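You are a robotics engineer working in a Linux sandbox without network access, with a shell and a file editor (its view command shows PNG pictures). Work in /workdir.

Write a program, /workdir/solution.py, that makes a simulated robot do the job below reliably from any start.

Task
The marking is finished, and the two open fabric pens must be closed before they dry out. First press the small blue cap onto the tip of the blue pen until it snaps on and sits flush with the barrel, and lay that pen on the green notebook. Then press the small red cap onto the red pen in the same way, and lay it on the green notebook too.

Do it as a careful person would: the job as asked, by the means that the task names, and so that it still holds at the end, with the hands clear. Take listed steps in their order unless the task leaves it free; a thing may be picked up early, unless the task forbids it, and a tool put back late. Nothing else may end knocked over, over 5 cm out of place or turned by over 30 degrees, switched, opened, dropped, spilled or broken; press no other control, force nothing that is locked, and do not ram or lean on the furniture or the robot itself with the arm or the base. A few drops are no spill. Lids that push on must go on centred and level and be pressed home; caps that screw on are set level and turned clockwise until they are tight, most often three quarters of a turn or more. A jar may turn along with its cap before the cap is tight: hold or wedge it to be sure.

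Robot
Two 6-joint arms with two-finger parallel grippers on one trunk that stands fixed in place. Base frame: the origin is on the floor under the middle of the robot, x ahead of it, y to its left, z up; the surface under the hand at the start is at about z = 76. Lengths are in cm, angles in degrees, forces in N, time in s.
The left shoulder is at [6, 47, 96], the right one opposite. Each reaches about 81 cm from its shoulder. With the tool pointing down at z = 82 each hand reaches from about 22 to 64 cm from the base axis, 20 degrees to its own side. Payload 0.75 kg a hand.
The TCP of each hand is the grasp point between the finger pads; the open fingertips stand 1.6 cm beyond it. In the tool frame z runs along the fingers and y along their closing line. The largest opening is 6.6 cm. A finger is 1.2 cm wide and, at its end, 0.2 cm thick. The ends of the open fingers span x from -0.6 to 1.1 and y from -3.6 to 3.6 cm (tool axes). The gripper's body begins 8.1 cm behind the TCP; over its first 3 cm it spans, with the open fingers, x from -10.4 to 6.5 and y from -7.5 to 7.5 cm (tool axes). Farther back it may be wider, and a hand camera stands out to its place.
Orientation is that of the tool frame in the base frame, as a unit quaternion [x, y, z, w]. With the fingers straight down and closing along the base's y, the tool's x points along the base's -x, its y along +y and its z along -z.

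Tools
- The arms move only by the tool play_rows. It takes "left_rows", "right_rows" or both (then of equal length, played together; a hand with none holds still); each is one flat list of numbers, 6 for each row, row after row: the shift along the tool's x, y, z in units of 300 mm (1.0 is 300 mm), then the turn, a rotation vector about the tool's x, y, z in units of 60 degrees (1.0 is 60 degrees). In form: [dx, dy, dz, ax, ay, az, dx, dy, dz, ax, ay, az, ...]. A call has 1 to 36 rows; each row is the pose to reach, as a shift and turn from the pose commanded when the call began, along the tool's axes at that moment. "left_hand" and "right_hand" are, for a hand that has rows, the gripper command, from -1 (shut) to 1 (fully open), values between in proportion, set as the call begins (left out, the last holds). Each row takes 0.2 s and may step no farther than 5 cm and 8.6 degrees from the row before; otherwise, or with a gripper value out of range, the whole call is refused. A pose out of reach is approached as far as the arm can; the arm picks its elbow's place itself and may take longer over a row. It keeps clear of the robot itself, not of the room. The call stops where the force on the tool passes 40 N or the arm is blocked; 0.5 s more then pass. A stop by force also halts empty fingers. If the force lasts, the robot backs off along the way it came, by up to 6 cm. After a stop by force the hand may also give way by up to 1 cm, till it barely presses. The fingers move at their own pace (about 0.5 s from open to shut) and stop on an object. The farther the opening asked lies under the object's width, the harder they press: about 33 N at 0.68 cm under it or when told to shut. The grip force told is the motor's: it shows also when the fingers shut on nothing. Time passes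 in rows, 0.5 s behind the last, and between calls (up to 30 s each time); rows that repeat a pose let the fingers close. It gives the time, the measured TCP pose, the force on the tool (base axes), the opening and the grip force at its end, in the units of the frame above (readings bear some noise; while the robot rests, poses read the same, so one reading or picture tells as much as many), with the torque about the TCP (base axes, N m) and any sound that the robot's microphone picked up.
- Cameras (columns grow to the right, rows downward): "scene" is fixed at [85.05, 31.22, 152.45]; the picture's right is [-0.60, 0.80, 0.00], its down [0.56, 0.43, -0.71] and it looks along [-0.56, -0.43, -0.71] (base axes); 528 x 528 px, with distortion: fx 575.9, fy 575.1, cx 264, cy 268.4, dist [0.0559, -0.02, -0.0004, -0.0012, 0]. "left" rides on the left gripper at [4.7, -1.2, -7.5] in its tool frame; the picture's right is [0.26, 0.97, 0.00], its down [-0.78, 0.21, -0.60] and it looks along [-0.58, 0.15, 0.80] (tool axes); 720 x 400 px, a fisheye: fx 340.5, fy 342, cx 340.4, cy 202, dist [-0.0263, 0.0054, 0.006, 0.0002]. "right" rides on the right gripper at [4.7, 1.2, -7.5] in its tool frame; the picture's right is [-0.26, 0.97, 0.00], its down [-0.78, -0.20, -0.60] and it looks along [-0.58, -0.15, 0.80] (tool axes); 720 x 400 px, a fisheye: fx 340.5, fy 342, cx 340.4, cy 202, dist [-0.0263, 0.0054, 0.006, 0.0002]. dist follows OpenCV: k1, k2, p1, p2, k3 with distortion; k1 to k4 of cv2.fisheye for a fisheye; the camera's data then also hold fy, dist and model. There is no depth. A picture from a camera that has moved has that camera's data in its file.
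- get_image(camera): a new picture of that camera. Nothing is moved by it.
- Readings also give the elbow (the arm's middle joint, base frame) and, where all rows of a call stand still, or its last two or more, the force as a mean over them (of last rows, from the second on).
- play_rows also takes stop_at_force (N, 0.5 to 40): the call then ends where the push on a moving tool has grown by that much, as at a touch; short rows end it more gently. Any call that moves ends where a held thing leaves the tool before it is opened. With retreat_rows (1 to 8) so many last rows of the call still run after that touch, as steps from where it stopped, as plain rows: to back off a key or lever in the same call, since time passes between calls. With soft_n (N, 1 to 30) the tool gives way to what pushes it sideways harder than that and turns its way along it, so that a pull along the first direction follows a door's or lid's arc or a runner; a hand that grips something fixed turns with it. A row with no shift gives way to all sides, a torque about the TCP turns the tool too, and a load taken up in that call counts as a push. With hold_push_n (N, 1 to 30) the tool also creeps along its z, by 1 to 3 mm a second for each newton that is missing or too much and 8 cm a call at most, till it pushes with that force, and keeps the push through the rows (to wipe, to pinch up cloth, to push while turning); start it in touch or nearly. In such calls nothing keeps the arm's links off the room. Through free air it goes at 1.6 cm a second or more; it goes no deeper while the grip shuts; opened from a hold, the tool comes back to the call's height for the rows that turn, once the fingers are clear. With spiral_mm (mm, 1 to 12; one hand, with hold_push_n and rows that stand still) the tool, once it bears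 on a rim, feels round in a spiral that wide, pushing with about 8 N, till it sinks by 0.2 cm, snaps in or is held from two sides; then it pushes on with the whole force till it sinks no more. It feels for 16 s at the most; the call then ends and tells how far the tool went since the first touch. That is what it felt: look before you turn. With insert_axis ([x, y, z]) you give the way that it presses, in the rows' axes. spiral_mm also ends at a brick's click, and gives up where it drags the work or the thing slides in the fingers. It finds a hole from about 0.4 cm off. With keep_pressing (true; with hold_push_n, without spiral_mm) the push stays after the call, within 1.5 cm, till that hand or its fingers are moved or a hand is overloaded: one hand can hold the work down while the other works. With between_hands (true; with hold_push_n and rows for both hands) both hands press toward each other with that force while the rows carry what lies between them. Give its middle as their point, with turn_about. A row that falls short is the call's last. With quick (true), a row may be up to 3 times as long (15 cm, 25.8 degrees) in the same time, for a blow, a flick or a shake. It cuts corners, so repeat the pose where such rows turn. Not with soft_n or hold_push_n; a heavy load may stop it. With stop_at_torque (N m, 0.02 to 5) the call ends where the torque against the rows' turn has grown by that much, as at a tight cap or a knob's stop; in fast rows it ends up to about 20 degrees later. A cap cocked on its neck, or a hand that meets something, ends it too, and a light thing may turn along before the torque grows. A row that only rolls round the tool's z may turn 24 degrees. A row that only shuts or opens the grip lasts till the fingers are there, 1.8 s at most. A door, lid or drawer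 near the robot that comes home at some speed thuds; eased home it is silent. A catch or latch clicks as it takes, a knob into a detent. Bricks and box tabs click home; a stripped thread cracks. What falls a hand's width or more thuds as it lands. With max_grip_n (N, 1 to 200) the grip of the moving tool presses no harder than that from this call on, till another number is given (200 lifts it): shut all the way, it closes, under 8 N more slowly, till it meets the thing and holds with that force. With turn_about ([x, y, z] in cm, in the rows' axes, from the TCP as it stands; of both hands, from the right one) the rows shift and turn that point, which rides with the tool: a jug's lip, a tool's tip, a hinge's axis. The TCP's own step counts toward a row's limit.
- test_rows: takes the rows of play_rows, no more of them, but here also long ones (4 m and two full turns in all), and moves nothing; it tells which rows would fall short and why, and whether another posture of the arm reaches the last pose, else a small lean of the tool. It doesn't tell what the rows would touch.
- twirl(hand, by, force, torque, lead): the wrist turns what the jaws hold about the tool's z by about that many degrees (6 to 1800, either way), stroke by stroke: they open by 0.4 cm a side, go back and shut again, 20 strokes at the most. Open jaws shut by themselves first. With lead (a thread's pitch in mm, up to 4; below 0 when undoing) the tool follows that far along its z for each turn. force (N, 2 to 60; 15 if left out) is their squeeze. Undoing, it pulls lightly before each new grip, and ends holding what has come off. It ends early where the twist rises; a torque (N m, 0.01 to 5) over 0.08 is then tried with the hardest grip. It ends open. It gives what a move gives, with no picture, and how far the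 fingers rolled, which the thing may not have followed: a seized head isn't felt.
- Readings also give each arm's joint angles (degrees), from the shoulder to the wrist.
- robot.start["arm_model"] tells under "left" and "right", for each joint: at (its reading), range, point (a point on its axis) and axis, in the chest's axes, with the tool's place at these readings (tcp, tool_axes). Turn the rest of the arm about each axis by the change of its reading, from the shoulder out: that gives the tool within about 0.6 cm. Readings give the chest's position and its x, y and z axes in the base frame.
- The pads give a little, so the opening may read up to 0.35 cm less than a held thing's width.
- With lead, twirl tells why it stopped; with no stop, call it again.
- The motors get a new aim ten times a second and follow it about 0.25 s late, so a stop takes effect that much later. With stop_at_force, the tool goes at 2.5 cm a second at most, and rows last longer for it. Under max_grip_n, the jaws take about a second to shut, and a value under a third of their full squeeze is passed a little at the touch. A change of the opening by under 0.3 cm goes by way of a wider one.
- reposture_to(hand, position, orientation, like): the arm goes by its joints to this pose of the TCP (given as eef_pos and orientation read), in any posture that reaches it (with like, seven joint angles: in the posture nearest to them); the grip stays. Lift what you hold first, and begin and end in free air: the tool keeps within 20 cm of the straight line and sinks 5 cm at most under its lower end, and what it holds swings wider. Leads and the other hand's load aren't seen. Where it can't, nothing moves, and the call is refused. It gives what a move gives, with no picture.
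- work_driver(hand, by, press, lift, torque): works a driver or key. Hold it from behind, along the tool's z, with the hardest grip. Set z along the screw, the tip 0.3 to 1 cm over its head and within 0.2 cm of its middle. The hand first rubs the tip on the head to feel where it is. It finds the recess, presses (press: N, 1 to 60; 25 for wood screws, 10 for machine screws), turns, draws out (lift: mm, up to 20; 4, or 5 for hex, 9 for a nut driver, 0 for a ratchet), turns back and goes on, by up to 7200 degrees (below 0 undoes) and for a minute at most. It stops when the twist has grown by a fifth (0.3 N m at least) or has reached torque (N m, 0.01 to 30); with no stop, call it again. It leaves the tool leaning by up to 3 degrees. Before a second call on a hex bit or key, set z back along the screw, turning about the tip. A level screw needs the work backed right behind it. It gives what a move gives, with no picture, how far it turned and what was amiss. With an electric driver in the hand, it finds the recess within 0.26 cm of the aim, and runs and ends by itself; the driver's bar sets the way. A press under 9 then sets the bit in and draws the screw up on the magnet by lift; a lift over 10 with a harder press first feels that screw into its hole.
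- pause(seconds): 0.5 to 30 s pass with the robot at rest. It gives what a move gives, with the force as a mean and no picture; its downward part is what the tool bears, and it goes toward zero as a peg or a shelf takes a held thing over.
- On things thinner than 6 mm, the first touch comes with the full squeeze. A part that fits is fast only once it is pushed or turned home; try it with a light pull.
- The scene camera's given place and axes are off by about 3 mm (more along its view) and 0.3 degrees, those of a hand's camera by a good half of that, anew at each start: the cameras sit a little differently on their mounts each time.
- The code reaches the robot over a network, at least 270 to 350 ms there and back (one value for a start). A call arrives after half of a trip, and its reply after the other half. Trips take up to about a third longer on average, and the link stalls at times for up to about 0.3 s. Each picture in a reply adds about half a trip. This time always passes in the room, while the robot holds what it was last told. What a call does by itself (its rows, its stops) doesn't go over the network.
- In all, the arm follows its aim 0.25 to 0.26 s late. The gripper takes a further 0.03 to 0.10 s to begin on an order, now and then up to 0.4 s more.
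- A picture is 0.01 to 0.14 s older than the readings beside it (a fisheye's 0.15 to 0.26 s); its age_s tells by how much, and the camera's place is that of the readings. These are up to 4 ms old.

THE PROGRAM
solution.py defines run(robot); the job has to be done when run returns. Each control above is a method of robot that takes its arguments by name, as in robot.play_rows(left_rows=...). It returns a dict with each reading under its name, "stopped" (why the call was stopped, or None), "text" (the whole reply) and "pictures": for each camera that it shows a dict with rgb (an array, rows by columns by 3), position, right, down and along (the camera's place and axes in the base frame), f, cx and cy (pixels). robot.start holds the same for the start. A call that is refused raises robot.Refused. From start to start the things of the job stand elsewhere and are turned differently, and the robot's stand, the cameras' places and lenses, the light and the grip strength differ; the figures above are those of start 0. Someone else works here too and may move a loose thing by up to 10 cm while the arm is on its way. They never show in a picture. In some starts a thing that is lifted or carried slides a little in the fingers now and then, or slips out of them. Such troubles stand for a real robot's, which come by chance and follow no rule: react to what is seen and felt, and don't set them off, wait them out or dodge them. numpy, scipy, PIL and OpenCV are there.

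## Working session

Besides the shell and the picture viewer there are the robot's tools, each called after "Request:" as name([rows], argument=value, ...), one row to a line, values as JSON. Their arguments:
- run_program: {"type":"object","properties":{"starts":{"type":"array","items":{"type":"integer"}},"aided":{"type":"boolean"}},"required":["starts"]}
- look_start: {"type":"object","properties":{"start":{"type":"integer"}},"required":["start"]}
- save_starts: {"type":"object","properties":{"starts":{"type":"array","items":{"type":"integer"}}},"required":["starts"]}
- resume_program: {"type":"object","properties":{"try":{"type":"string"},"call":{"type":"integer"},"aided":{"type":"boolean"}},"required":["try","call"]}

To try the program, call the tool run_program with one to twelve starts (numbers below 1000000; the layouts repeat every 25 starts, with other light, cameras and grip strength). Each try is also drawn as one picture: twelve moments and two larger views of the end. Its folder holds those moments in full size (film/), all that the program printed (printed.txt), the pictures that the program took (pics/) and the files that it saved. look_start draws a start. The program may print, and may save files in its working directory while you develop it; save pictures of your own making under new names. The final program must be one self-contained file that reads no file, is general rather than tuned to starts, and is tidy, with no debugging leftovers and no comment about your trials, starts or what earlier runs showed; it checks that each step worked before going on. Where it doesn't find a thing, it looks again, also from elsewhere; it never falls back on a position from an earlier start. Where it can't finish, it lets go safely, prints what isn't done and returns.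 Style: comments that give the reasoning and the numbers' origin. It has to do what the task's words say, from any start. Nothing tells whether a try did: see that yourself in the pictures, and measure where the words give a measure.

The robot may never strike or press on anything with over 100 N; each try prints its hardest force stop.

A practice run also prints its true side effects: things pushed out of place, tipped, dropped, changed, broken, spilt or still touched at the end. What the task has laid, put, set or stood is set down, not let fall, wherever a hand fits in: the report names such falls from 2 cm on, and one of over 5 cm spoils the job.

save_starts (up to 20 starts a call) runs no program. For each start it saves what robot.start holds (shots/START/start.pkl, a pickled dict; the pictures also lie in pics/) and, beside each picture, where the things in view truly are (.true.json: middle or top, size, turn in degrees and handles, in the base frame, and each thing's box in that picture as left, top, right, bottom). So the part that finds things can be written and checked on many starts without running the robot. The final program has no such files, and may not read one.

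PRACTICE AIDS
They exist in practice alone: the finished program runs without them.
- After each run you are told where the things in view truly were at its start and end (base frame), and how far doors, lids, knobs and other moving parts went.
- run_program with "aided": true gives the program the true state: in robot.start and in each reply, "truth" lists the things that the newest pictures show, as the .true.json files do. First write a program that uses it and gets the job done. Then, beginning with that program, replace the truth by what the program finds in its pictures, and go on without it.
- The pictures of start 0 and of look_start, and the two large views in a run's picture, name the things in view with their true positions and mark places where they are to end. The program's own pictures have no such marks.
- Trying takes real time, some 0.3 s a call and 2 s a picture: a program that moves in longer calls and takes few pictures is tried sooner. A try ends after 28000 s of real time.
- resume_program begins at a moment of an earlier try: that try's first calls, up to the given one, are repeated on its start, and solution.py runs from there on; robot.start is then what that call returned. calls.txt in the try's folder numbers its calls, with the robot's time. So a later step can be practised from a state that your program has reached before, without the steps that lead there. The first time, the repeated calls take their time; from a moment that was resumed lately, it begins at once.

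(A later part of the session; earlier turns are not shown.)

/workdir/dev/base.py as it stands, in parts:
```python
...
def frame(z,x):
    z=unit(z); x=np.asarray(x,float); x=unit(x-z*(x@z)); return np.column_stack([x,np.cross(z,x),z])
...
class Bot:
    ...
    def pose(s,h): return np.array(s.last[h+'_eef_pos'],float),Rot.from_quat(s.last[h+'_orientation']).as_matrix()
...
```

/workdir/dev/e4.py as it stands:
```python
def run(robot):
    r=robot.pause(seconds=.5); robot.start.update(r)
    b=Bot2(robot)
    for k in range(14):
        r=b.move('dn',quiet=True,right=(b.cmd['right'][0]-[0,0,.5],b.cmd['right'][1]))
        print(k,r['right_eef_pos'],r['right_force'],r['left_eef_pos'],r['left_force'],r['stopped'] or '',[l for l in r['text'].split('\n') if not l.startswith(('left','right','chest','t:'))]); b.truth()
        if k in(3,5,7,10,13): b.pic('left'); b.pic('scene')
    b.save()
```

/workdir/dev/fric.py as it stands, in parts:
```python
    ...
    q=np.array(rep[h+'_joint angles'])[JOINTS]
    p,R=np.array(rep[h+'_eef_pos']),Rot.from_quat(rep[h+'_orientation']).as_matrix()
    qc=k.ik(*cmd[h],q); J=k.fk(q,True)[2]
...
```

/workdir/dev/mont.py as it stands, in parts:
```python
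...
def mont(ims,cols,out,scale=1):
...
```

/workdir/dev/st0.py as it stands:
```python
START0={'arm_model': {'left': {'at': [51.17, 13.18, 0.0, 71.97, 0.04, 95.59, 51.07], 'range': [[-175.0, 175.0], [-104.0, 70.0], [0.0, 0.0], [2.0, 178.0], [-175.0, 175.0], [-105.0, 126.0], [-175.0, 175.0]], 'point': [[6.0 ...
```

View /tmp/m.png

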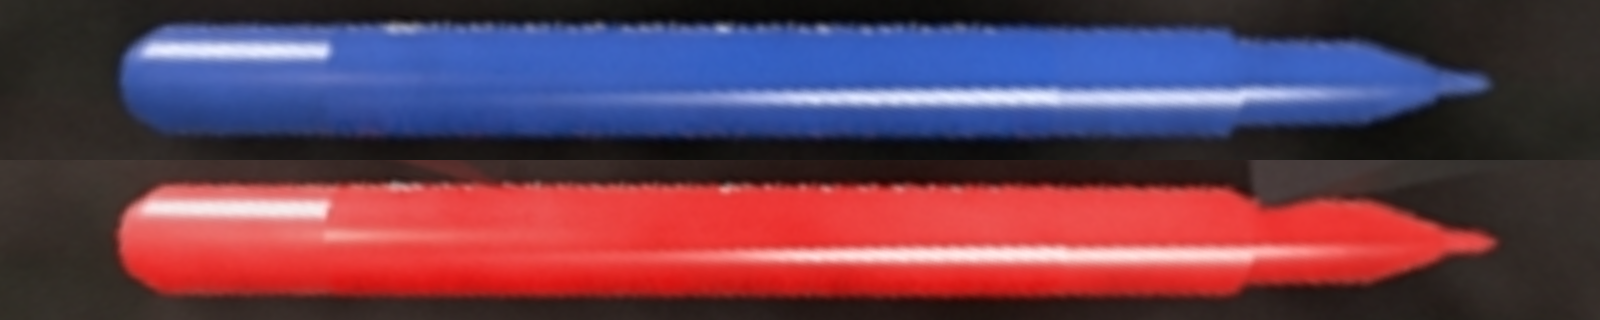

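```bash
cd /workdir; mkdir -p src
cat > src/10_head.py <<'E'
"""Cap the blue and then the red fabric pen and lay each on the green notebook.

One hand takes the pen and holds it tip up; the other sets the cap on from above
and presses until the snap is heard, then takes the barrel and lays the pen down.

The hands truly lie millimetres and degrees from where they are read, but that
offset hardly changes over a short way. So every fine move aims at what the
hand's own camera has just measured, and the readings only steer the last bit.
Lengths are in cm and angles in degrees.
"""
from collections import namedtuple
from itertools import product

import cv2
import numpy as np
from scipy.spatial.transform import Rotation

TABLE = 76.0              # height of the work surface, from the robot's description
BOOK_TOP = TABLE + 1.35   # the notebook is 15.5 x 21 x 1.35
BOOK_SIZE = (15.5, 21.0)
FINGERTIP = 1.6           # how far the fingertips stand beyond the TCP
PAD_X = 0.25              # middle of the finger's end, which spans x = -0.6 to 1.1
X, Y, UP = np.eye(3)

# Pens and caps are bodies of revolution, given as convex parts, each a list of
# (place along the axis, radius) as measured in close-ups. The axis runs from
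# tail to tip, and in a cap from its mouth to its closed end.
NIB, SHOULDER, CAP_HALF = 6.75, 4.1, 1.7
BARREL = [(-NIB, 0.38), (-6.55, 0.52), (SHOULDER, 0.52)]
SHAPES = {
    "pen": [BARREL, [(3.0, 0.4), (5.5, 0.4), (6.25, 0.12)], [(5.5, 0.1), (NIB, 0.08)]],
    "cap": [[(-CAP_HALF, 0.65), (CAP_HALF, 0.65)]],
    "capped": [BARREL, [(SHOULDER, 0.65), (SHOULDER + 2 * CAP_HALF, 0.65)]],
}
MOUTH = [(-CAP_HALF, 0.65)]


class Setback(Exception):
    """A step did not work; the job goes on from what the hands now hold."""


# ---------------------------------------------------------------- geometry

def unit(v):
    return np.asarray(v, float) / np.linalg.norm(v)


def flat(v):
    """The horizontal part of a vector."""
    return np.array([v[0], v[1], 0.0])


def across(v, axis):
    """The part of v at right angles to a unit axis."""
    return v - axis * (v @ axis)


def turn(vector):
    return Rotation.from_rotvec(vector, degrees=True).as_matrix()


def turn_vector(matrix):
    return Rotation.from_matrix(matrix).as_rotvec(degrees=True)


def axes(first, second):
    """Right-handed axes (as columns): the first as given, the second as near as can be."""
    first = unit(first)
    second = unit(across(np.asarray(second, float), first))
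    return np.column_stack([first, second, np.cross(first, second)])


Pose = namedtuple("Pose", "p R")


class Rod(namedtuple("Rod", "kind middle axis")):
    """A pen, a cap or a capped pen, in the base frame or in a tool's frame."""

    def at(self, place):
        return self.middle + place * self.axis

    def in_tool(self, pose):
        return Rod(self.kind, pose.R.T @ (self.middle - pose.p), pose.R.T @ self.axis)

    def in_base(self, pose):
        return Rod(self.kind, pose.p + pose.R @ self.middle, pose.R @ self.axis)

    def flipped(self):
        return self._replace(axis=-self.axis)

    def spine(self):
        """Points along the axis from end to end."""
        parts = SHAPES[self.kind]
        return np.linspace(self.at(parts[0][0][0]), self.at(parts[-1][-1][0]), 15)

    @property
    def stands(self):
        return abs(self.axis[2]) > 0.7


E
cat > src/20_vision.py <<'E'
# ------------------------------------------------------------------ seeing

# A pixel has a colour if that channel exceeds both others by a share of itself
# plus a floor for the grain, or by the ceiling (pale, glossy spots). Red needs
# the largest share because wood is reddish too; glare bleaches the notebook.
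COLOURS = {"red": (0, 0.40, 6, 60), "green": (1, 0.04, 9, 20), "blue": (2, 0.24, 7, 50)}

# How well a rod explains a picture: the share of the outline near it that lies
# on its silhouette, and the share of the silhouette that is traced by outline.
Match = namedtuple("Match", "rod agrees traced")


class View:
    """A picture with its camera."""

    def __init__(self, picture):
        self.rgb = np.asarray(picture["rgb"])
        self.eye = np.array(picture["position"], float)
        self.R = axes(picture["right"], picture["down"])
        self.f = picture["f"]
        self.K = np.array([[self.f, 0, picture["cx"]],
                           [0, picture.get("fy", self.f), picture["cy"]], [0, 0, 1.0]])
        self.dist = np.array(picture.get("dist", np.zeros(5)), float)
        self.lens = cv2.fisheye if picture.get("model") == "fisheye" else cv2
        self.masks = {}

    def project(self, points):
        local = (np.reshape(points, (-1, 3)) - self.eye) @ self.R
        none = np.zeros(3)
        return self.lens.projectPoints(local[:, None], none, none, self.K, self.dist)[0][:, 0]

    def rays(self, pixels):
        pixels = np.array(pixels, float).reshape(-1, 1, 2)
        plane = self.lens.undistortPoints(pixels, self.K, self.dist)[:, 0]
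        rays = np.column_stack([plane, np.ones(len(plane))]) @ self.R.T
        return rays / np.linalg.norm(rays, axis=1, keepdims=True)

    def at_height(self, pixels, z):
        rays = self.rays(pixels)
        return self.eye + rays * ((z - self.eye[2]) / np.minimum(rays[:, 2:], -0.05))

    def shows(self, pixels):
        return np.all((pixels > 1) & (pixels < np.array(self.rgb.shape[1::-1]) - 2), axis=1)

    def mask(self, colour):
        if colour not in self.masks:
            channel, share, floor, ceiling = COLOURS[colour]
            rgb = cv2.GaussianBlur(self.rgb.astype(np.float32), (0, 0), 0.7)
            excess = rgb[..., channel] - np.delete(rgb, channel, axis=2).max(axis=2)
            mask = excess > np.minimum(share * rgb[..., channel] + floor, ceiling)
            # A blurred edge truly lies where the colour has fallen to about half.
            mask &= excess > 0.35 * cv2.dilate(excess, np.ones((5, 5)))
            # Closing bridges the glints and the lettering on a barrel.
            brush = cv2.getStructuringElement(cv2.MORPH_ELLIPSE, (5, 5))
            self.masks[colour] = cv2.morphologyEx(mask.astype(np.uint8), cv2.MORPH_CLOSE, brush)
        return self.masks[colour]

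    def outlines(self, colour):
        """The border pixels of each patch of a colour, without the picture's own border."""
        found = cv2.findContours(self.mask(colour), cv2.RETR_EXTERNAL, cv2.CHAIN_APPROX_NONE)[0]
        found = [c[:, 0].astype(float) for c in found if cv2.contourArea(c) >= 12]
        return [c[self.shows(c)] for c in found if self.shows(c).sum() >= 12]


SUPPORT_ANGLES = np.radians(np.linspace(-90, 90, 19))


def edge_distance(view, rays, rod):
    """How many pixels outside the rod's silhouette each ray passes (inside: below 0).

    Seen along a ray, each ring of the rod is an ellipse and a convex part is their
    hull; the distance to a hull is the largest one over its supporting lines.
    """
    offset = view.eye - rod.middle
    cos = rays @ rod.axis
    sin = np.sqrt(np.maximum(1 - cos ** 2, 1e-6))
    beside = np.abs(np.cross(rays, rod.axis) @ offset) / sin
    along = (offset @ rod.axis - cos * (rays @ offset)) / sin
    c, s = np.cos(SUPPORT_ANGLES), np.sin(SUPPORT_ANGLES)
    ray_reach = np.outer(beside, c) + np.outer(along, s)
    ring_shift, ring_reach = np.outer(sin, s), np.sqrt(c ** 2 + np.outer(cos, s) ** 2)

    def to_part(part):
        reach = np.max([place * ring_shift + radius * ring_reach for place, radius in part], axis=0)
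        return (ray_reach - reach).max(axis=1)

    parts = SHAPES[rod.kind]
    distance = np.min([to_part(part) for part in parts], axis=0)
    if rod.kind == "cap" and offset @ rod.axis < -CAP_HALF:
        # The mouth faces the camera and may be black: the colour then ends at its rim.
        rim = -to_part(MOUTH)
        distance = np.where((distance < 0) & (np.abs(rim) < -distance - 0.02), rim, distance)
    place = np.clip(along / sin, parts[0][0][0], parts[-1][-1][0])
    depth = np.linalg.norm(offset - np.outer(place, rod.axis), axis=1)
    return view.f * distance / depth + 0.5   # border pixels lie half a pixel inside


def leeway(rod, shift, tilt, normal=UP, shift_normal=None, tilt_normal=None):
    """How far a guess may be off (one sigma), with other figures along a normal if given.

    The six rows are the changes of the rod's middle and axis for five parameters.
    """
    along = np.outer(normal, normal)
    spread = np.zeros((6, 5))
    spread[:3, :3] = shift * (np.eye(3) - along) + (shift_normal or shift) * along
    sideways = axes(rod.axis, np.eye(3)[np.argmin(np.abs(rod.axis))])[:, 1:]
    tilts = tilt * (np.eye(3) - along) + (tilt_normal or tilt) * along
    spread[3:, 3:] = np.radians(tilts) @ sideways
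    return spread


SEEDS = np.vstack([np.zeros(5), np.random.default_rng(0).normal(size=(120, 5))])


def fit(view, pixels, guess, spread, search=True):
    """Move a guessed rod, within its leeway, until its silhouette lies on the outline.

    Outline far from the silhouette (the edge of a finger in front, a glint, the
    cap's clip, another thing) counts ever less as the tolerance is narrowed.
    """
    if len(pixels) < 12:
        return Match(guess, 0.0, 0.0)
    stride = 1 + len(pixels) // 220
    rays = view.rays(pixels[::stride])
    trust = min(0.4 * stride, 120 / len(rays))   # neighbouring pixels err together

    def placed(x):
        change = spread @ x[:5]
        return Rod(guess.kind, guess.middle + change[:3], unit(guess.axis + change[3:]))

    def misses(x):
        return edge_distance(view, rays, placed(x)) + 0.3 * x[5]   # x[5]: the mask's own bias

    def cost(x, tolerance):
        square = (misses(x) / tolerance) ** 2
        return trust * tolerance ** 2 * np.sum(square / (1 + square)) + x @ x

    def refine(x):
        for tolerance in (8, 8, 6, 4, 4, 3, 3, 2, 2, 2):
            miss = misses(x)
            slope = np.column_stack([(misses(x + d) - miss) / 0.01 for d in 0.01 * np.eye(6)])
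            weighted = slope.T * trust / (1 + (miss / tolerance) ** 2) ** 2
            step = np.linalg.solve(weighted @ slope + np.eye(6), weighted @ miss + x)
            x = x - step / max(1.0, np.abs(step).max())
        return x

    seeds = [np.append(x, 0.0) for x in SEEDS]
    tries = seeds[:1] + (sorted(seeds[1:], key=lambda x: cost(x, 6))[:3] if search else [])
    best = min(map(refine, tries), key=lambda x: cost(x, 2))
    rod, miss = placed(best), misses(best)
    on_edge = np.sum(np.abs(miss) < 1.5)
    spine = view.project(rod.spine())
    length = np.linalg.norm(np.diff(spine[view.shows(spine)], axis=0), axis=1).sum()
    width = 1.2 * view.f / np.linalg.norm(rod.middle - view.eye)
    # A traced border has about 0.9 pixels for each pixel of its length.
    traced = stride * on_edge / (0.9 * (2 * length + 2.4 * width))
    return Match(rod, on_edge / max(1, np.sum(miss < max(6, width))), traced)


def outline_near(view, colour, rod, reach):
    """All outline pixels of a colour that show within some cm of a rod."""
    pixels = np.vstack(view.outlines(colour) + [np.empty((0, 2))])
    if not len(pixels):
        return pixels
    limit = reach * view.f / np.linalg.norm(rod.middle - view.eye)
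    return pixels[edge_distance(view, view.rays(pixels), rod) < limit]


def resting_match(view, outline, ground):
    """The pen, capped pen or cap resting at that height that best explains a patch."""
    points = view.at_height(outline, ground + 0.55)
    way = np.linalg.svd(points - points.mean(axis=0), full_matrices=False)[2][0]
    spans = (points - points.mean(axis=0)) @ np.column_stack([way, np.cross(way, UP)])
    length, width = np.ptp(spans, axis=0)
    middle = points.mean(axis=0) + way * (spans[:, 0].max() - length / 2)
    if 10 < length < 18 and width < 3.5:
        guesses = [Rod(kind, middle, sign * way) for kind in ("pen", "capped") for sign in (1, -1)]
    elif 1 < length < 9 and 0.6 < width < 3.5:
        centre = view.at_height(outline.mean(axis=0), ground + CAP_HALF)[0]
        guesses = [Rod("cap", centre, UP), Rod("cap", middle, way)]
    else:
        return None
    best = None
    for guess in guesses:
        # Height and level are known but for the camera's own error.
        spread = leeway(guess, 1.0, 3 if guess.stands else 15, UP, 0.6, 3)
        match = fit(view, outline, guess, spread, search=False)
        miss = np.abs(edge_distance(view, view.rays(outline), match.rod))
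        error = np.mean(np.minimum(miss, 3) ** 2)
        if best is None or error < best[0]:
            best = error, match._replace(agrees=np.mean(miss < 2))
    return best[1]


def green_hull(view):
    """The largest green patch as a polygon at the notebook's height, or None."""
    hulls = [cv2.convexHull(view.at_height(outline, BOOK_TOP)[:, :2].astype(np.float32))
             for outline in view.outlines("green")]
    full = np.prod(BOOK_SIZE)
    hulls = [hull for hull in hulls if 0.12 * full < cv2.contourArea(hull) < 1.5 * full]
    return max(hulls, key=cv2.contourArea, default=None)


E
cat > dev/t_scene.py <<'E'
for f in ('10_head','20_vision'): exec(open(f'src/{f}.py').read())
import pickle,json,time,glob,sys
np.set_printoptions(precision=2,suppress=True,linewidth=160)
errs=[]
for d in sorted(glob.glob('shots/*'),key=lambda d:int(d[6:])):
    st=pickle.load(open(d+'/start.pkl','rb')); T=json.load(open(d+'/pics/000_scene.true.json'))['things']
    v=View(st['pictures']['scene']); t0=time.time(); out=[]
    for col in('blue','red'):
        got=set()
        for o in v.outlines(col):
            m=resting_match(v,o,TABLE)
            if m is None: continue
            t=min((t for t in T if 'pen' in t['name']),key=lambda t:np.linalg.norm(t['centre']-m.rod.middle)); e=np.linalg.norm(t['centre']-m.rod.middle)
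            if e>3: out.append(f'FALSE {col} {m.rod.kind} {m.rod.middle} {m.agrees:.2f} {m.traced:.2f}'); continue
            errs.append((e,m.agrees,m.traced)); got.add(t['name'])
            if 'cap' in t['name']: ok=m.rod.kind=='cap' and m.rod.stands
            else: a=np.radians(t['yaw']+90); ok=m.rod.kind=='pen' and m.rod.axis@[np.cos(a),np.sin(a),0]>.99
            if not ok or m.agrees<.8 or m.traced<.75: out.append(f'{col} {t["name"]} as {m.rod.kind} {m.rod.axis} {m.agrees:.2f} {m.traced:.2f}')
        if len(got)<2: out.append(f'MISSING {col} {got}')
    h=green_hull(v); nb=[t for t in T if t['name']=='notebook'][0]
    if h is None: out.append('no book')
    else:
        c,s,a=cv2.minAreaRect(h); e=np.array(c)-nb['centre'][:2]
        if np.abs(e).max()>1 or np.abs(np.sort(s)-BOOK_SIZE).max()>1.5: out.append(f'book {e} {np.sort(s)}')
    if out: print(d,f'{time.time()-t0:.1f}s',out)
errs=np.array(errs); print(errs.mean(0),errs.max(0),errs.min(0))
E
python3 dev/t_scene.py
```

```text
shots/0 0.2s ['blue blue fabric pen as capped [-0.05 -1.   -0.01] 0.98 0.83', 'red red fabric pen as capped [-0.05 -1.   -0.01] 0.99 0.83', 'red pen cap as cap [0.81 0.59 0.  ] 1.00 1.14', 'book [1.01 0.42] [15.26 21.34]']
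shots/1 0.2s ['red red fabric pen as capped [-0.05 -1.   -0.  ] 0.98 0.93']
shots/2 0.2s ['blue blue fabric pen as pen [-0.06 -1.    0.01] 1.00 0.87', 'FALSE blue cap [39.36 -8.91 76.49] 1.00 1.11', "MISSING blue {'blue fabric pen'}", 'red red fabric pen as capped [ 0.06 -0.99 -0.11] 1.00 0.87', 'FALSE red cap [ 82.68 -67.27  76.8 ] 0.95 0.80', 'FALSE red cap [112.04 -50.38  76.54] 1.00 1.07', 'no book']
shots/3 0.2s ['blue blue fabric pen as capped [-0.06 -1.   -0.02] 0.99 0.84', 'red red fabric pen as capped [-0.06 -1.   -0.02] 0.99 0.87']
shots/4 0.2s ['blue blue fabric pen as pen [-0.04 -1.   -0.01] 1.00 0.88', 'FALSE blue cap [39.26 -9.16 76.48] 1.00 1.14', "MISSING blue {'blue fabric pen'}", 'no book']
shots/5 0.1s ['blue pen cap as cap [ 0.84  0.55 -0.02] 1.00 1.16', 'red red fabric pen as capped [-0.74 -0.67 -0.01] 0.97 0.89']
shots/6 0.2s ['red red fabric pen as capped [-0.04 -1.   -0.01] 0.99 0.83', 'red pen cap as cap [0.79 0.62 0.01] 1.00 1.12']
shots/7 0.2s ['blue blue fabric pen as pen [ 0.04  1.   -0.02] 0.98 0.74', 'red red fabric pen as capped [-0.06 -1.   -0.01] 0.95 0.70', 'book [-1.15  0.2 ] [15.14 22.28]']
shots/8 0.2s ['blue blue fabric pen as pen [-0.06 -1.   -0.  ] 1.00 0.80', 'blue pen cap as cap [-0.72  0.69  0.  ] 0.93 0.78', 'red pen cap as cap [-0.69  0.73 -0.  ] 1.00 1.09', 'FALSE red cap [ 74.82 -86.9   76.59] 1.00 0.81', 'no book']
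shots/9 0.2s ['blue blue fabric pen as pen [-0.03 -1.   -0.03] 1.00 0.86', 'blue pen cap as cap [-0.7   0.71  0.04] 1.00 1.08', 'red pen cap as cap [-0.65  0.76 -0.03] 1.00 1.18', 'FALSE red cap [ 90.24 -41.7   76.32] 1.00 0.66', 'FALSE red cap [ 84.05 -66.31  76.35] 1.00 0.73', 'book [-10.76   0.84] [ 4.74 16.26]']
shots/10 0.1s ['red red fabric pen as capped [-0.05 -1.    0.  ] 0.98 0.86']
shots/11 0.1s ['blue pen cap as cap [ 0.64 -0.77  0.03] 1.00 1.07', 'red pen cap as cap [ 0.69 -0.72  0.02] 1.00 1.14', 'red red fabric pen as capped [-0.04 -1.    0.  ] 0.98 0.82']
shots/12 0.1s ['red red fabric pen as capped [-0.06 -1.   -0.02] 0.98 0.85']
shots/13 0.1s ['red red fabric pen as capped [-0.04 -1.    0.  ] 0.99 0.94']
shots/14 0.1s ['blue blue fabric pen as capped [-0.05 -1.   -0.01] 0.98 0.74', 'red red fabric pen as capped [-0.05 -1.   -0.01] 0.99 0.75', 'red pen cap as cap [0.72 0.69 0.01] 0.98 1.05']
shots/17 0.1s ['blue blue fabric pen as pen [-0.06 -1.   -0.  ] 0.99 0.75', 'red red fabric pen as capped [-0.04 -1.   -0.01] 0.97 0.72', 'red pen cap as cap [-0.61  0.79  0.02] 1.00 1.06']
shots/18 0.1s ['red red fabric pen as capped [-0.04 -1.    0.  ] 0.99 0.95', 'red pen cap as cap [ 1.   -0.07  0.01] 1.00 1.00']
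shots/19 0.2s ['red red fabric pen as capped [-0.06 -1.   -0.01] 0.97 0.88']
shots/20 0.2s ['blue blue fabric pen as pen [-0.04 -1.   -0.02] 1.00 0.86', 'red pen cap as cap [-0.72  0.7   0.02] 1.00 1.08', 'FALSE red cap [ 74.27 -86.71  76.77] 0.96 0.76', 'book [-1.09  0.47] [14.99 21.68]']
shots/21 0.1s ['blue blue fabric pen as capped [-0.05 -1.   -0.01] 0.98 0.82', 'red red fabric pen as capped [-0.05 -1.   -0.  ] 0.99 0.83', 'red pen cap as cap [0.83 0.56 0.02] 1.00 1.04']
shots/22 0.1s ['red red fabric pen as capped [-0.05 -1.   -0.  ] 0.99 0.94', 'red pen cap as cap [0.96 0.28 0.01] 0.88 0.82']
shots/23 0.1s ['red red fabric pen as capped [-0.04 -1.   -0.01] 0.98 0.89', 'book [1.08 0.79] [15.63 21.33]']
shots/24 0.2s ['red red fabric pen as capped [-0.03 -1.    0.  ] 0.98 0.91']
shots/25 0.2s ['red red fabric pen as capped [-0.05 -1.   -0.01] 0.98 0.88']
shots/26 0.2s ['FALSE red cap [ 54.04 -22.07  77.03] 0.52 0.63', 'red red fabric pen as capped [-0.03 -1.    0.01] 0.98 0.93']
shots/27 0.2s ['blue blue fabric pen as capped [-0.06 -1.   -0.02] 0.98 0.81', 'red red fabric pen as capped [-0.06 -1.   -0.01] 0.99 0.81']
shots/28 0.2s ['blue blue fabric pen as capped [-0.05 -1.   -0.01] 0.98 0.84', 'red red fabric pen as capped [-0.04 -1.   -0.  ] 0.98 0.87', 'red pen cap as cap [0.88 0.47 0.02] 1.00 1.08']
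shots/29 0.1s ['red red fabric pen as capped [-0.05 -1.   -0.01] 0.98 0.76', 'red pen cap as cap [0.59 0.81 0.02] 1.00 0.99']
shots/30 0.1s ['red red fabric pen as capped [-0.74 -0.67 -0.02] 0.97 0.87']
shots/31 0.2s ['blue blue fabric pen as capped [-0.05 -1.   -0.  ] 0.99 0.91', 'red red fabric pen as capped [-0.04 -1.    0.  ] 0.99 0.94', 'red pen cap as cap [1.   0.01 0.01] 0.97 0.99']
shots/32 0.2s ['red red fabric pen as capped [-0.05 -1.   -0.01] 0.91 0.88']
shots/33 0.2s ['blue blue fabric pen as pen [-0.03 -1.   -0.03] 1.00 0.83', 'FALSE red cap [ 76.38 -90.25  76.6 ] 1.00 1.06', 'book [-1.48 -0.3 ] [15.19 19.58]']
shots/34 0.1s ['red red fabric pen as capped [-0.05 -1.   -0.01] 0.98 0.76']
shots/36 0.1s ['red red fabric pen as capped [-0.04 -1.    0.01] 0.99 0.94']
shots/37 0.1s ['blue pen cap as cap [ 0.57 -0.82  0.02] 1.00 1.05']
shots/38 0.1s ['blue pen cap as cap [ 0.81 -0.58  0.  ] 0.96 0.87', 'red red fabric pen as capped [-0.03 -1.    0.02] 0.99 0.87']
shots/39 0.1s ['red red fabric pen as capped [-0.04 -1.    0.  ] 0.99 0.91']
[0.73 0.99 0.98] [2.24 1.   1.22] [0.08 0.82 0.7 ]
```

```bash
cd /workdir; cat > dev/draw.py <<'E'
import sys; sys.path.insert(0,'dev'); from mont import mont
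import pickle,json,time,glob
np.set_printoptions(precision=2,suppress=True,linewidth=160)
def draw(v,col,rods,box=None,k=3,pad=12):
    H,W=v.rgb.shape[:2]
    if box is None:
        uv=np.vstack([v.project(r.spine()) for r in rods]); pad+=int(.7*v.f/min(np.linalg.norm(r.middle-v.eye) for r in rods))
        box=[*(uv.min(0)-pad),*(uv.max(0)+pad)]
    x0,y0,x1,y1=[int(np.clip(b,l,m)) for b,l,m in zip(box,(0,0,20,20),(W-20,H-20,W,H))]
    im=cv2.resize(v.rgb[y0:y1,x0:x1,::-1],None,fx=k,fy=k,interpolation=cv2.INTER_CUBIC)
    yy,xx=np.mgrid[:im.shape[0],:im.shape[1]]; px=np.c_[(xx.ravel()+.5)/k-.5+x0,(yy.ravel()+.5)/k-.5+y0]; rays=v.rays(px)
    for r in rods:
        m=(edge_distance(v,rays,r)<.5).reshape(im.shape[:2]).astype(np.uint8)
        cv2.drawContours(im,cv2.findContours(m,cv2.RETR_LIST,cv2.CHAIN_APPROX_NONE)[0],-1,(0,255,255),1)
    for o in v.outlines(col):
        for p in o[::2]:
            x,y=((p-[x0,y0]+.5)*k).astype(int)
            if 0<=x<im.shape[1] and 0<=y<im.shape[0]: im[y,x]=(0,255,0) if col!='green' else (255,0,255)
    return im
E
cat > /tmp/a.py <<'E'
for f in ('src/10_head','src/20_vision','dev/draw'): exec(open(f'{f}.py').read())
ims=[]
for s in (0,9,22,17):
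    v=View(pickle.load(open(f'shots/{s}/start.pkl','rb'))['pictures']['scene'])
    for col in ('red','blue'):
        ms=[m for m in (resting_match(v,o,TABLE) for o in v.outlines(col)) if m and m.rod.kind!='cap']
        ims.append(draw(v,col,[ms[0].rod],k=3,pad=2))
for s in (2,4,8,9):
    v=View(pickle.load(open(f'shots/{s}/start.pkl','rb'))['pictures']['scene'])
    nb=[t for t in json.load(open(f'shots/{s}/pics/000_scene.true.json'))['things'] if t['name']=='notebook'][0]
    ims.append(draw(v,'green',[],nb['box'],k=2)); b=nb['box']; print(v.rgb[(b[1]+b[3])//2,b[0]+15:b[2]-15:20].tolist())
mont(ims,4,'/tmp/m.png')
E
python3 /tmp/a.py
```

```text
[[132, 131, 114], [241, 252, 239], [255, 255, 255], [255, 253, 254], [253, 254, 253], [255, 255, 255], [236, 250, 234]]
[[158, 170, 162], [185, 192, 190], [211, 214, 218], [225, 227, 232], [224, 226, 232], [218, 221, 225], [78, 76, 69]]
[[77, 78, 70], [225, 239, 218], [241, 254, 240], [247, 255, 241], [237, 248, 231]]
[[60, 63, 56], [247, 248, 247], [244, 246, 246], [245, 247, 247], [233, 243, 240], [203, 223, 212], [173, 201, 181]]
```

View /tmp/m.png

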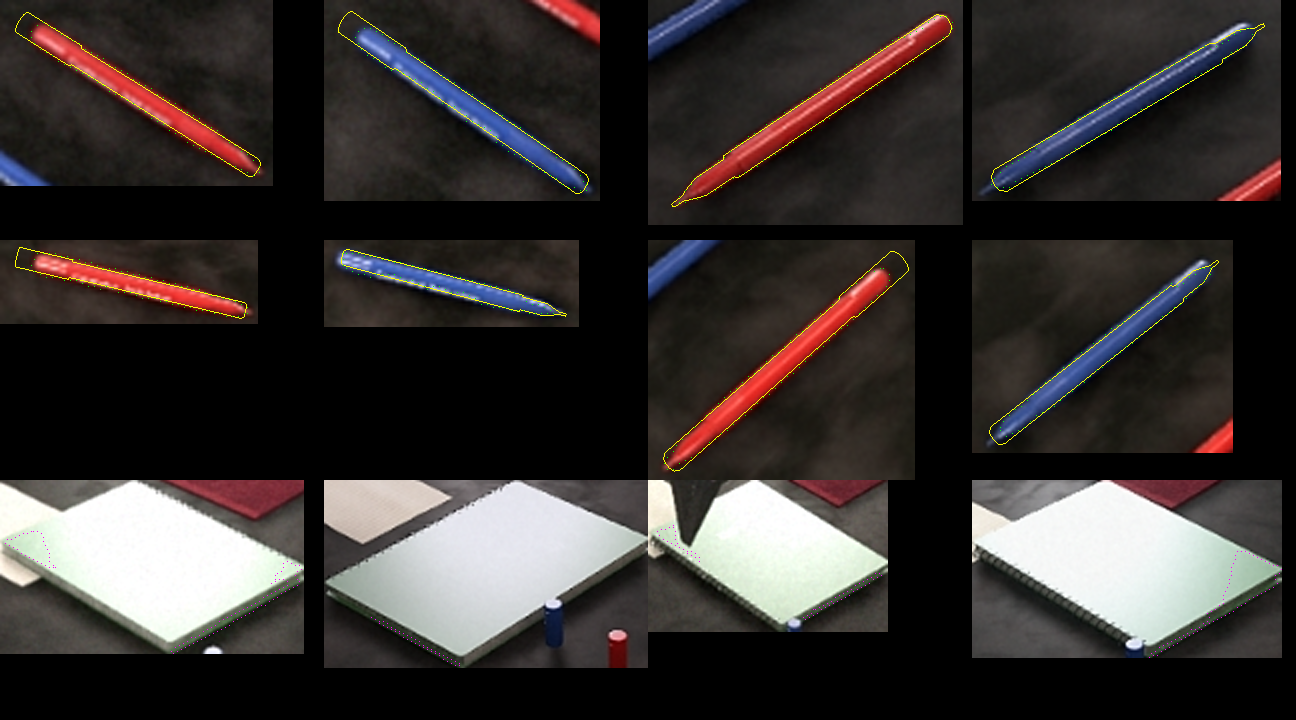

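```bash
cd /workdir
python3 - <<'E'
s=open('src/20_vision.py').read()
s=s.replace("0.35 * cv2.dilate","0.5 * cv2.dilate")
a=s.index("def resting_match"); 
s=s[:a]+'''def resting_match(view, outline, kind, ground):
    """The rod of a kind, resting at that height, that best explains a patch; or None."""
    points = view.at_height(outline, ground + 0.55)
    way = np.linalg.svd(points - points.mean(axis=0), full_matrices=False)[2][0]
    spans = (points - points.mean(axis=0)) @ np.column_stack([way, np.cross(way, UP)])
    length, width = np.ptp(spans, axis=0)
    middle = points.mean(axis=0) + way * (spans[:, 0].max() - length / 2)
    # Seen from aside, a standing cap covers up to 9 cm of the table behind it.
    if not (0.6 < width < 3.5 and (1 < length < 9 if kind == "cap" else 10 < length < 18)):
        return None
    guesses = [Rod(kind, middle, way), Rod(kind, middle, -way)]
    if kind == "cap":
        guesses.append(Rod(kind, view.at_height(outline.mean(axis=0), ground + CAP_HALF)[0], UP))
    best = None
    for guess in guesses:
        # Height and level are known but for the camera's own error.
        spread = leeway(guess, 1.0, 3 if guess.stands else 15, UP, 0.6, 3)
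        match = fit(view, outline, guess, spread, search=False)
        miss = np.abs(edge_distance(view, view.rays(outline), match.rod))
        # From afar a standing cap looks like one lying along the line of sight: the rarer case.
        error = np.mean(np.minimum(miss, 3) ** 2) - 0.3 * guess.stands
        if best is None or error < best[0]:
            best = error, match._replace(agrees=np.mean(miss < 2))
    return best[1]


'''
open('src/20_vision.py','w').write(s)
s=open('dev/t_scene.py').read()
s=s.replace("for o in v.outlines(col):\n            m=resting_match(v,o,TABLE)","for o,kind in product(v.outlines(col),('pen','cap')):\n            m=resting_match(v,o,kind,TABLE)").replace("m.traced<.75","m.traced<.7")
a=s.index("    h=green_hull"); b=s.index("    if out:")
open('dev/t_scene.py','w').write(s[:a]+s[b:])
E
python3 dev/t_scene.py
cat > /tmp/a.py <<'E'
for f in ('src/10_head','src/20_vision','dev/draw'): exec(open(f'{f}.py').read())
for run in ('003_start0','004_start0','007_start25'):
  L=pickle.load(open(f'runs/{run}/log.pkl','rb'))
  for i,(tag,rep,cmd,last) in enumerate(L):
    if tag[0]=='j' or i==0: continue
    for c,pic in rep.get('pictures',{}).items():
        if c=='scene': continue
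        v=View(pic)
        for col,kind in product(('blue','red'),('pen','cap')):
            for o in v.outlines(col):
                m=resting_match(v,o,kind,TABLE)
                if m and m.agrees>.7 and np.linalg.norm(m.rod.middle-v.eye)<24: print(run[:3],i,c,col,kind,m.rod.middle,m.rod.axis,f'{m.agrees:.2f} {m.traced:.2f} d={np.linalg.norm(m.rod.middle-v.eye):.0f}')
E
python3 /tmp/a.py
```

```text
shots/2 0.2s ['blue blue fabric pen as pen [-0.08 -1.    0.02] 1.00 0.86', 'FALSE blue cap [39.36 -8.91 76.49] 1.00 1.11', "MISSING blue {'blue fabric pen'}", 'FALSE red cap [ 81.99 -67.15  76.26] 1.00 0.85', 'FALSE red cap [112.04 -50.38  76.54] 1.00 1.07']
shots/4 0.1s ['blue blue fabric pen as pen [-0.05 -1.    0.  ] 1.00 0.87', 'FALSE blue cap [39.26 -9.16 76.48] 1.00 1.14', "MISSING blue {'blue fabric pen'}"]
shots/8 0.2s ['blue blue fabric pen as pen [-0.06 -1.    0.  ] 0.99 0.80', 'blue pen cap as cap [ 0.7  -0.71  0.01] 1.00 0.83', 'FALSE red cap [ 74.9  -86.7   76.51] 1.00 0.77']
shots/9 0.2s ['blue blue fabric pen as pen [-0.04 -1.   -0.01] 1.00 0.84', 'blue pen cap as cap [-0.7   0.71  0.04] 1.00 1.08', 'red pen cap as cap [-0.64  0.77 -0.02] 1.00 1.14', 'FALSE red cap [ 90.13 -41.67  76.24] 1.00 0.72', 'FALSE red cap [ 83.93 -66.29  76.29] 1.00 0.76']
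shots/11 0.1s ['blue pen cap as cap [ 0.66 -0.75  0.03] 1.00 1.04', 'red pen cap as cap [ 0.68 -0.73  0.02] 0.98 1.03']
shots/17 0.1s ['blue blue fabric pen as pen [-0.04 -1.   -0.03] 1.00 0.78', 'blue pen cap as cap [ 0.63 -0.78 -0.  ] 1.00 0.85']
shots/20 0.2s ['blue blue fabric pen as pen [-0.05 -1.   -0.01] 1.00 0.86', 'blue pen cap as cap [ 0.78 -0.62  0.03] 1.00 0.84', 'FALSE red cap [ 74.48 -86.    76.45] 1.00 0.73']
shots/26 0.2s ['FALSE red cap [ 53.97 -22.24  76.97] 0.54 0.60']
shots/33 0.2s ['blue blue fabric pen as pen [-0.05 -1.   -0.01] 0.99 0.83', 'blue pen cap as cap [ 0.68 -0.73  0.02] 1.00 0.86', 'FALSE red cap [ 76.35 -90.29  76.62] 1.00 1.08']
[0.65 1.   0.97] [1.76 1.   1.15] [0.07 0.9  0.77]
003 2 left blue pen [41.41 12.89 76.55] [0.04 1.   0.02] 0.97 0.89 d=24
003 4 left blue pen [41.25 11.21 76.7 ] [-0.04 -1.   -0.  ] 0.98 0.86 d=19
003 6 left blue pen [41.27 12.09 76.33] [-0.04 -1.   -0.03] 0.91 0.85 d=15
003 8 left blue pen [41.25 12.19 76.38] [-0.04 -1.   -0.01] 0.87 0.86 d=13
003 22 left blue pen [41.28 12.62 76.1 ] [0.04 1.   0.07] 0.87 0.98 d=12
003 24 right blue cap [37.62 -6.76 77.91] [-0.05 -0.01  1.  ] 1.00 1.27 d=23
003 24 right red cap [31.77 -7.24 78.08] [-0.03 -0.    1.  ] 1.00 1.20 d=23
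003 26 right blue cap [37.38 -6.72 77.73] [-0.05 -0.01  1.  ] 1.00 1.26 d=17
003 26 right red cap [31.55 -7.27 77.93] [-0.02 -0.01  1.  ] 1.00 1.15 d=18
003 28 right blue cap [37.2  -6.7  77.63] [-0.04 -0.01  1.  ] 1.00 1.24 d=14
003 28 right red cap [31.31 -7.22 77.61] [-0.02 -0.01  1.  ] 1.00 1.11 d=14
003 30 right blue cap [37.1  -6.67 77.55] [-0.04 -0.01  1.  ] 1.00 1.22 d=11
003 30 right red cap [31.09 -7.12 77.04] [ 0.02 -0.06  1.  ] 0.81 0.89 d=13
004 27 right blue cap [37.14 -6.68 77.68] [-0.04 -0.02  1.  ] 1.00 1.23 d=13
004 27 right red cap [31.27 -7.21 77.67] [-0.02 -0.02  1.  ] 1.00 1.11 d=14
004 34 right blue cap [37.03 -6.64 77.5 ] [-0.04 -0.    1.  ] 0.99 1.18 d=11
004 34 right red cap [31.08 -7.19 77.42] [-0.02 -0.02  1.  ] 0.87 0.93 d=12
004 36 right red cap [31.11 -7.18 77.43] [-0.01 -0.02  1.  ] 0.87 0.94 d=12
007 2 left blue pen [41.23 13.18 76.43] [ 0.05  1.   -0.02] 1.00 0.99 d=14
007 4 left blue pen [41.   13.03 76.73] [ 0.03  1.   -0.  ] 0.96 0.86 d=16
007 4 left red pen [33.12 13.24 76.51] [ 0.05  1.   -0.04] 0.98 0.99 d=11
007 223 right blue cap [35.7  -6.04 78.1 ] [-0.07 -0.01  1.  ] 1.00 1.12 d=18
007 223 right red cap [29.65 -6.61 77.96] [-0.04  0.01  1.  ] 1.00 0.86 d=14
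007 227 left blue cap [36.78 -7.73 77.42] [-0.09  0.03  1.  ] 0.97 0.99 d=19
007 227 left red pen [32.48 10.59 76.52] [-0.05 -1.    0.01] 0.90 0.68 d=21
007 227 left red cap [29.74 -7.29 78.29] [-0.16  0.09  0.98] 0.95 1.07 d=13
```

```bash
cd /workdir; cat > /tmp/a.py <<'E'
for f in ('src/10_head','src/20_vision','dev/draw'): exec(open(f'{f}.py').read())
L=pickle.load(open('runs/005_start0/log.pkl','rb')); rng=np.random.default_rng(1); ims=[]
for i,(tag,rep,cmd,last) in enumerate(L):
    for c,pic in rep.get('pictures',{}).items():
        if c=='scene': continue
        v=View(pic); P={h:Pose(np.array(last[h+'_eef_pos']),Rotation.from_quat(last[h+'_orientation']).as_matrix()) for h in('left','right')}
        print(c,i)
        for k in range(5):
            t0=time.time()
            rods={'left':Rod('pen',np.array([2.3,0,1.2]),-X).in_base(P['left']),'right':Rod('cap',np.array([.25,0,1.6]),-UP).in_base(P['right'])}
            own=rods.pop(c); other=rods.popitem()[1]; y=P[c].R[:,1]
            def jig(r,s): d=s@rng.normal(size=5)*(k>0); return Rod(r.kind,r.middle+d[:3],unit(r.axis+d[3:]))
            own=jig(own,leeway(own,.2,2,y,.1,1)); other=jig(other,leeway(other,.6,5))
            px=outline_near(v,'blue',own,.8)
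            a=fit(v,px,own,leeway(own,.3,3,y,.2,1.5))
            px=outline_near(v,'blue',other,3); px=px[edge_distance(v,v.rays(px),a.rod)>2.5]
            b=fit(v,px,other,leeway(other,.7,5))
            pen,cap=(a.rod,b.rod) if c=='left' else (b.rod,a.rod)
            n=unit(np.cross(a.rod.axis,a.rod.middle-v.eye)); d=cap.at(-CAP_HALF)-pen.at(NIB); gap=d@pen.axis
            o=a.rod.in_tool(P[c])
            print('  own',o.middle,o.axis,f'{a.agrees:.2f} {a.traced:.2f} other {b.agrees:.2f} {b.traced:.2f} off {across(d,pen.axis)@n:.2f} ang {np.degrees((cap.axis-pen.axis)@n):.1f} gap {gap:.2f}',n,f'{time.time()-t0:.2f}s')
            if k==0: ims.append(draw(v,'blue',[pen,cap],(260,90,400,320) if c=='left' else (280,20,420,250),k=3))
mont(ims,4,'/tmp/m.png')
E
python3 /tmp/a.py
```

```text
left 9
  own [2.08 0.22 2.16] [-1.   -0.01  0.03] 0.34 0.43 other 0.64 0.64 off -0.15 ang 10.7 gap 3.50 [0.81 0.59 0.01] 0.16s
  own [2.11 0.21 2.1 ] [-1.   -0.01  0.03] 0.34 0.43 other 0.65 0.67 off -0.14 ang 9.9 gap 3.44 [0.81 0.59 0.01] 0.13s
  own [1.95 0.21 2.14] [-1.   -0.    0.06] 0.34 0.44 other 0.65 0.66 off -0.18 ang 10.5 gap 2.91 [0.81 0.59 0.01] 0.13s
  own [2.   0.23 2.31] [-1.   -0.    0.02] 0.36 0.45 other 0.67 0.70 off -0.18 ang 9.7 gap 3.05 [0.81 0.59 0.01] 0.13s
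  own [2.09 0.22 2.17] [-1.   -0.01  0.03] 0.35 0.43 other 0.65 0.65 off -0.15 ang 10.7 gap 3.51 [0.81 0.59 0.01] 0.13s
right 10
  own [-0.16 -0.27  1.24] [ 0.02 -0.04 -1.  ] 0.15 0.29 other 0.73 0.75 off -0.15 ang -2.6 gap 2.49 [-0.07  1.    0.04] 0.13s
  own [ 0.81 -0.08  1.34] [-0.13  0.01 -0.99] 0.19 0.35 other 0.63 0.36 off -0.28 ang 2.0 gap 1.54 [-0.2   0.98 -0.04] 0.12s
  own [-0.89 -0.07  2.18] [-0.08 -0.   -1.  ] 0.31 0.57 other 0.75 0.81 off 0.16 ang 0.3 gap 2.05 [-0.24  0.97 -0.01] 0.13s
  own [-0.14 -0.3   1.68] [ 0.12 -0.03 -0.99] 0.17 0.38 other 0.73 0.75 off -0.13 ang -4.6 gap 2.14 [0.02 1.   0.09] 0.14s
  own [-0.77 -0.16  2.08] [-0.12  0.06 -0.99] 0.26 0.49 other 0.67 0.68 off -0.17 ang 3.0 gap 1.33 [-0.33  0.94 -0.08] 0.13s
left 16
  own [2.1  0.16 2.13] [-1.    0.    0.03] 0.33 0.43 other 0.54 0.54 off 0.09 ang 3.4 gap 1.88 [0.81 0.58 0.  ] 0.15s
  own [ 2.4  -0.08  1.85] [-1.    0.04  0.02] 0.25 0.31 other 0.53 0.53 off -0.03 ang -0.3 gap 2.16 [ 0.83  0.55 -0.04] 0.13s
  own [ 2.53 -0.05  2.14] [-1.    0.03 -0.05] 0.27 0.32 other 0.56 0.61 off -0.06 ang 1.6 gap 1.61 [ 0.83  0.56 -0.04] 0.18s
  own [2.08 0.15 2.02] [-1.    0.    0.05] 0.32 0.42 other 0.50 0.51 off -0.16 ang 10.1 gap 1.71 [0.81 0.58 0.  ] 0.14s
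  own [2.16 0.35 0.57] [-1.   -0.05 -0.01] 0.23 0.28 other 0.57 0.56 off -0.20 ang 9.9 gap 2.16 [0.77 0.63 0.05] 0.13s
right 17
  own [0.38 0.4  1.49] [-0.12 -0.01 -0.99] 0.21 0.38 other 0.67 0.36 off 0.29 ang -0.3 gap 0.13 [-0.28  0.96 -0.01] 0.13s
  own [0.09 0.26 1.95] [-0.03 -0.01 -1.  ] 0.20 0.39 other 0.61 0.37 off 0.24 ang -0.7 gap -0.40 [-0.24  0.97 -0.  ] 0.14s
  own [ 0.67 -0.15  1.49] [-0.12 -0.05 -0.99] 0.20 0.36 other 0.48 0.24 off -0.84 ang -2.5 gap -0.17 [-0.11  0.99  0.  ] 0.19s
  own [0.3  0.4  1.78] [-0.11  0.02 -0.99] 0.23 0.43 other 0.66 0.53 off 0.09 ang 0.0 gap -0.02 [-0.33  0.94 -0.04] 0.25s
  own [-0.38  0.07  1.61] [-0.1  -0.05 -0.99] 0.24 0.42 other 0.61 0.52 off 0.18 ang -1.6 gap 0.22 [-0.19  0.98  0.02] 0.14s
```

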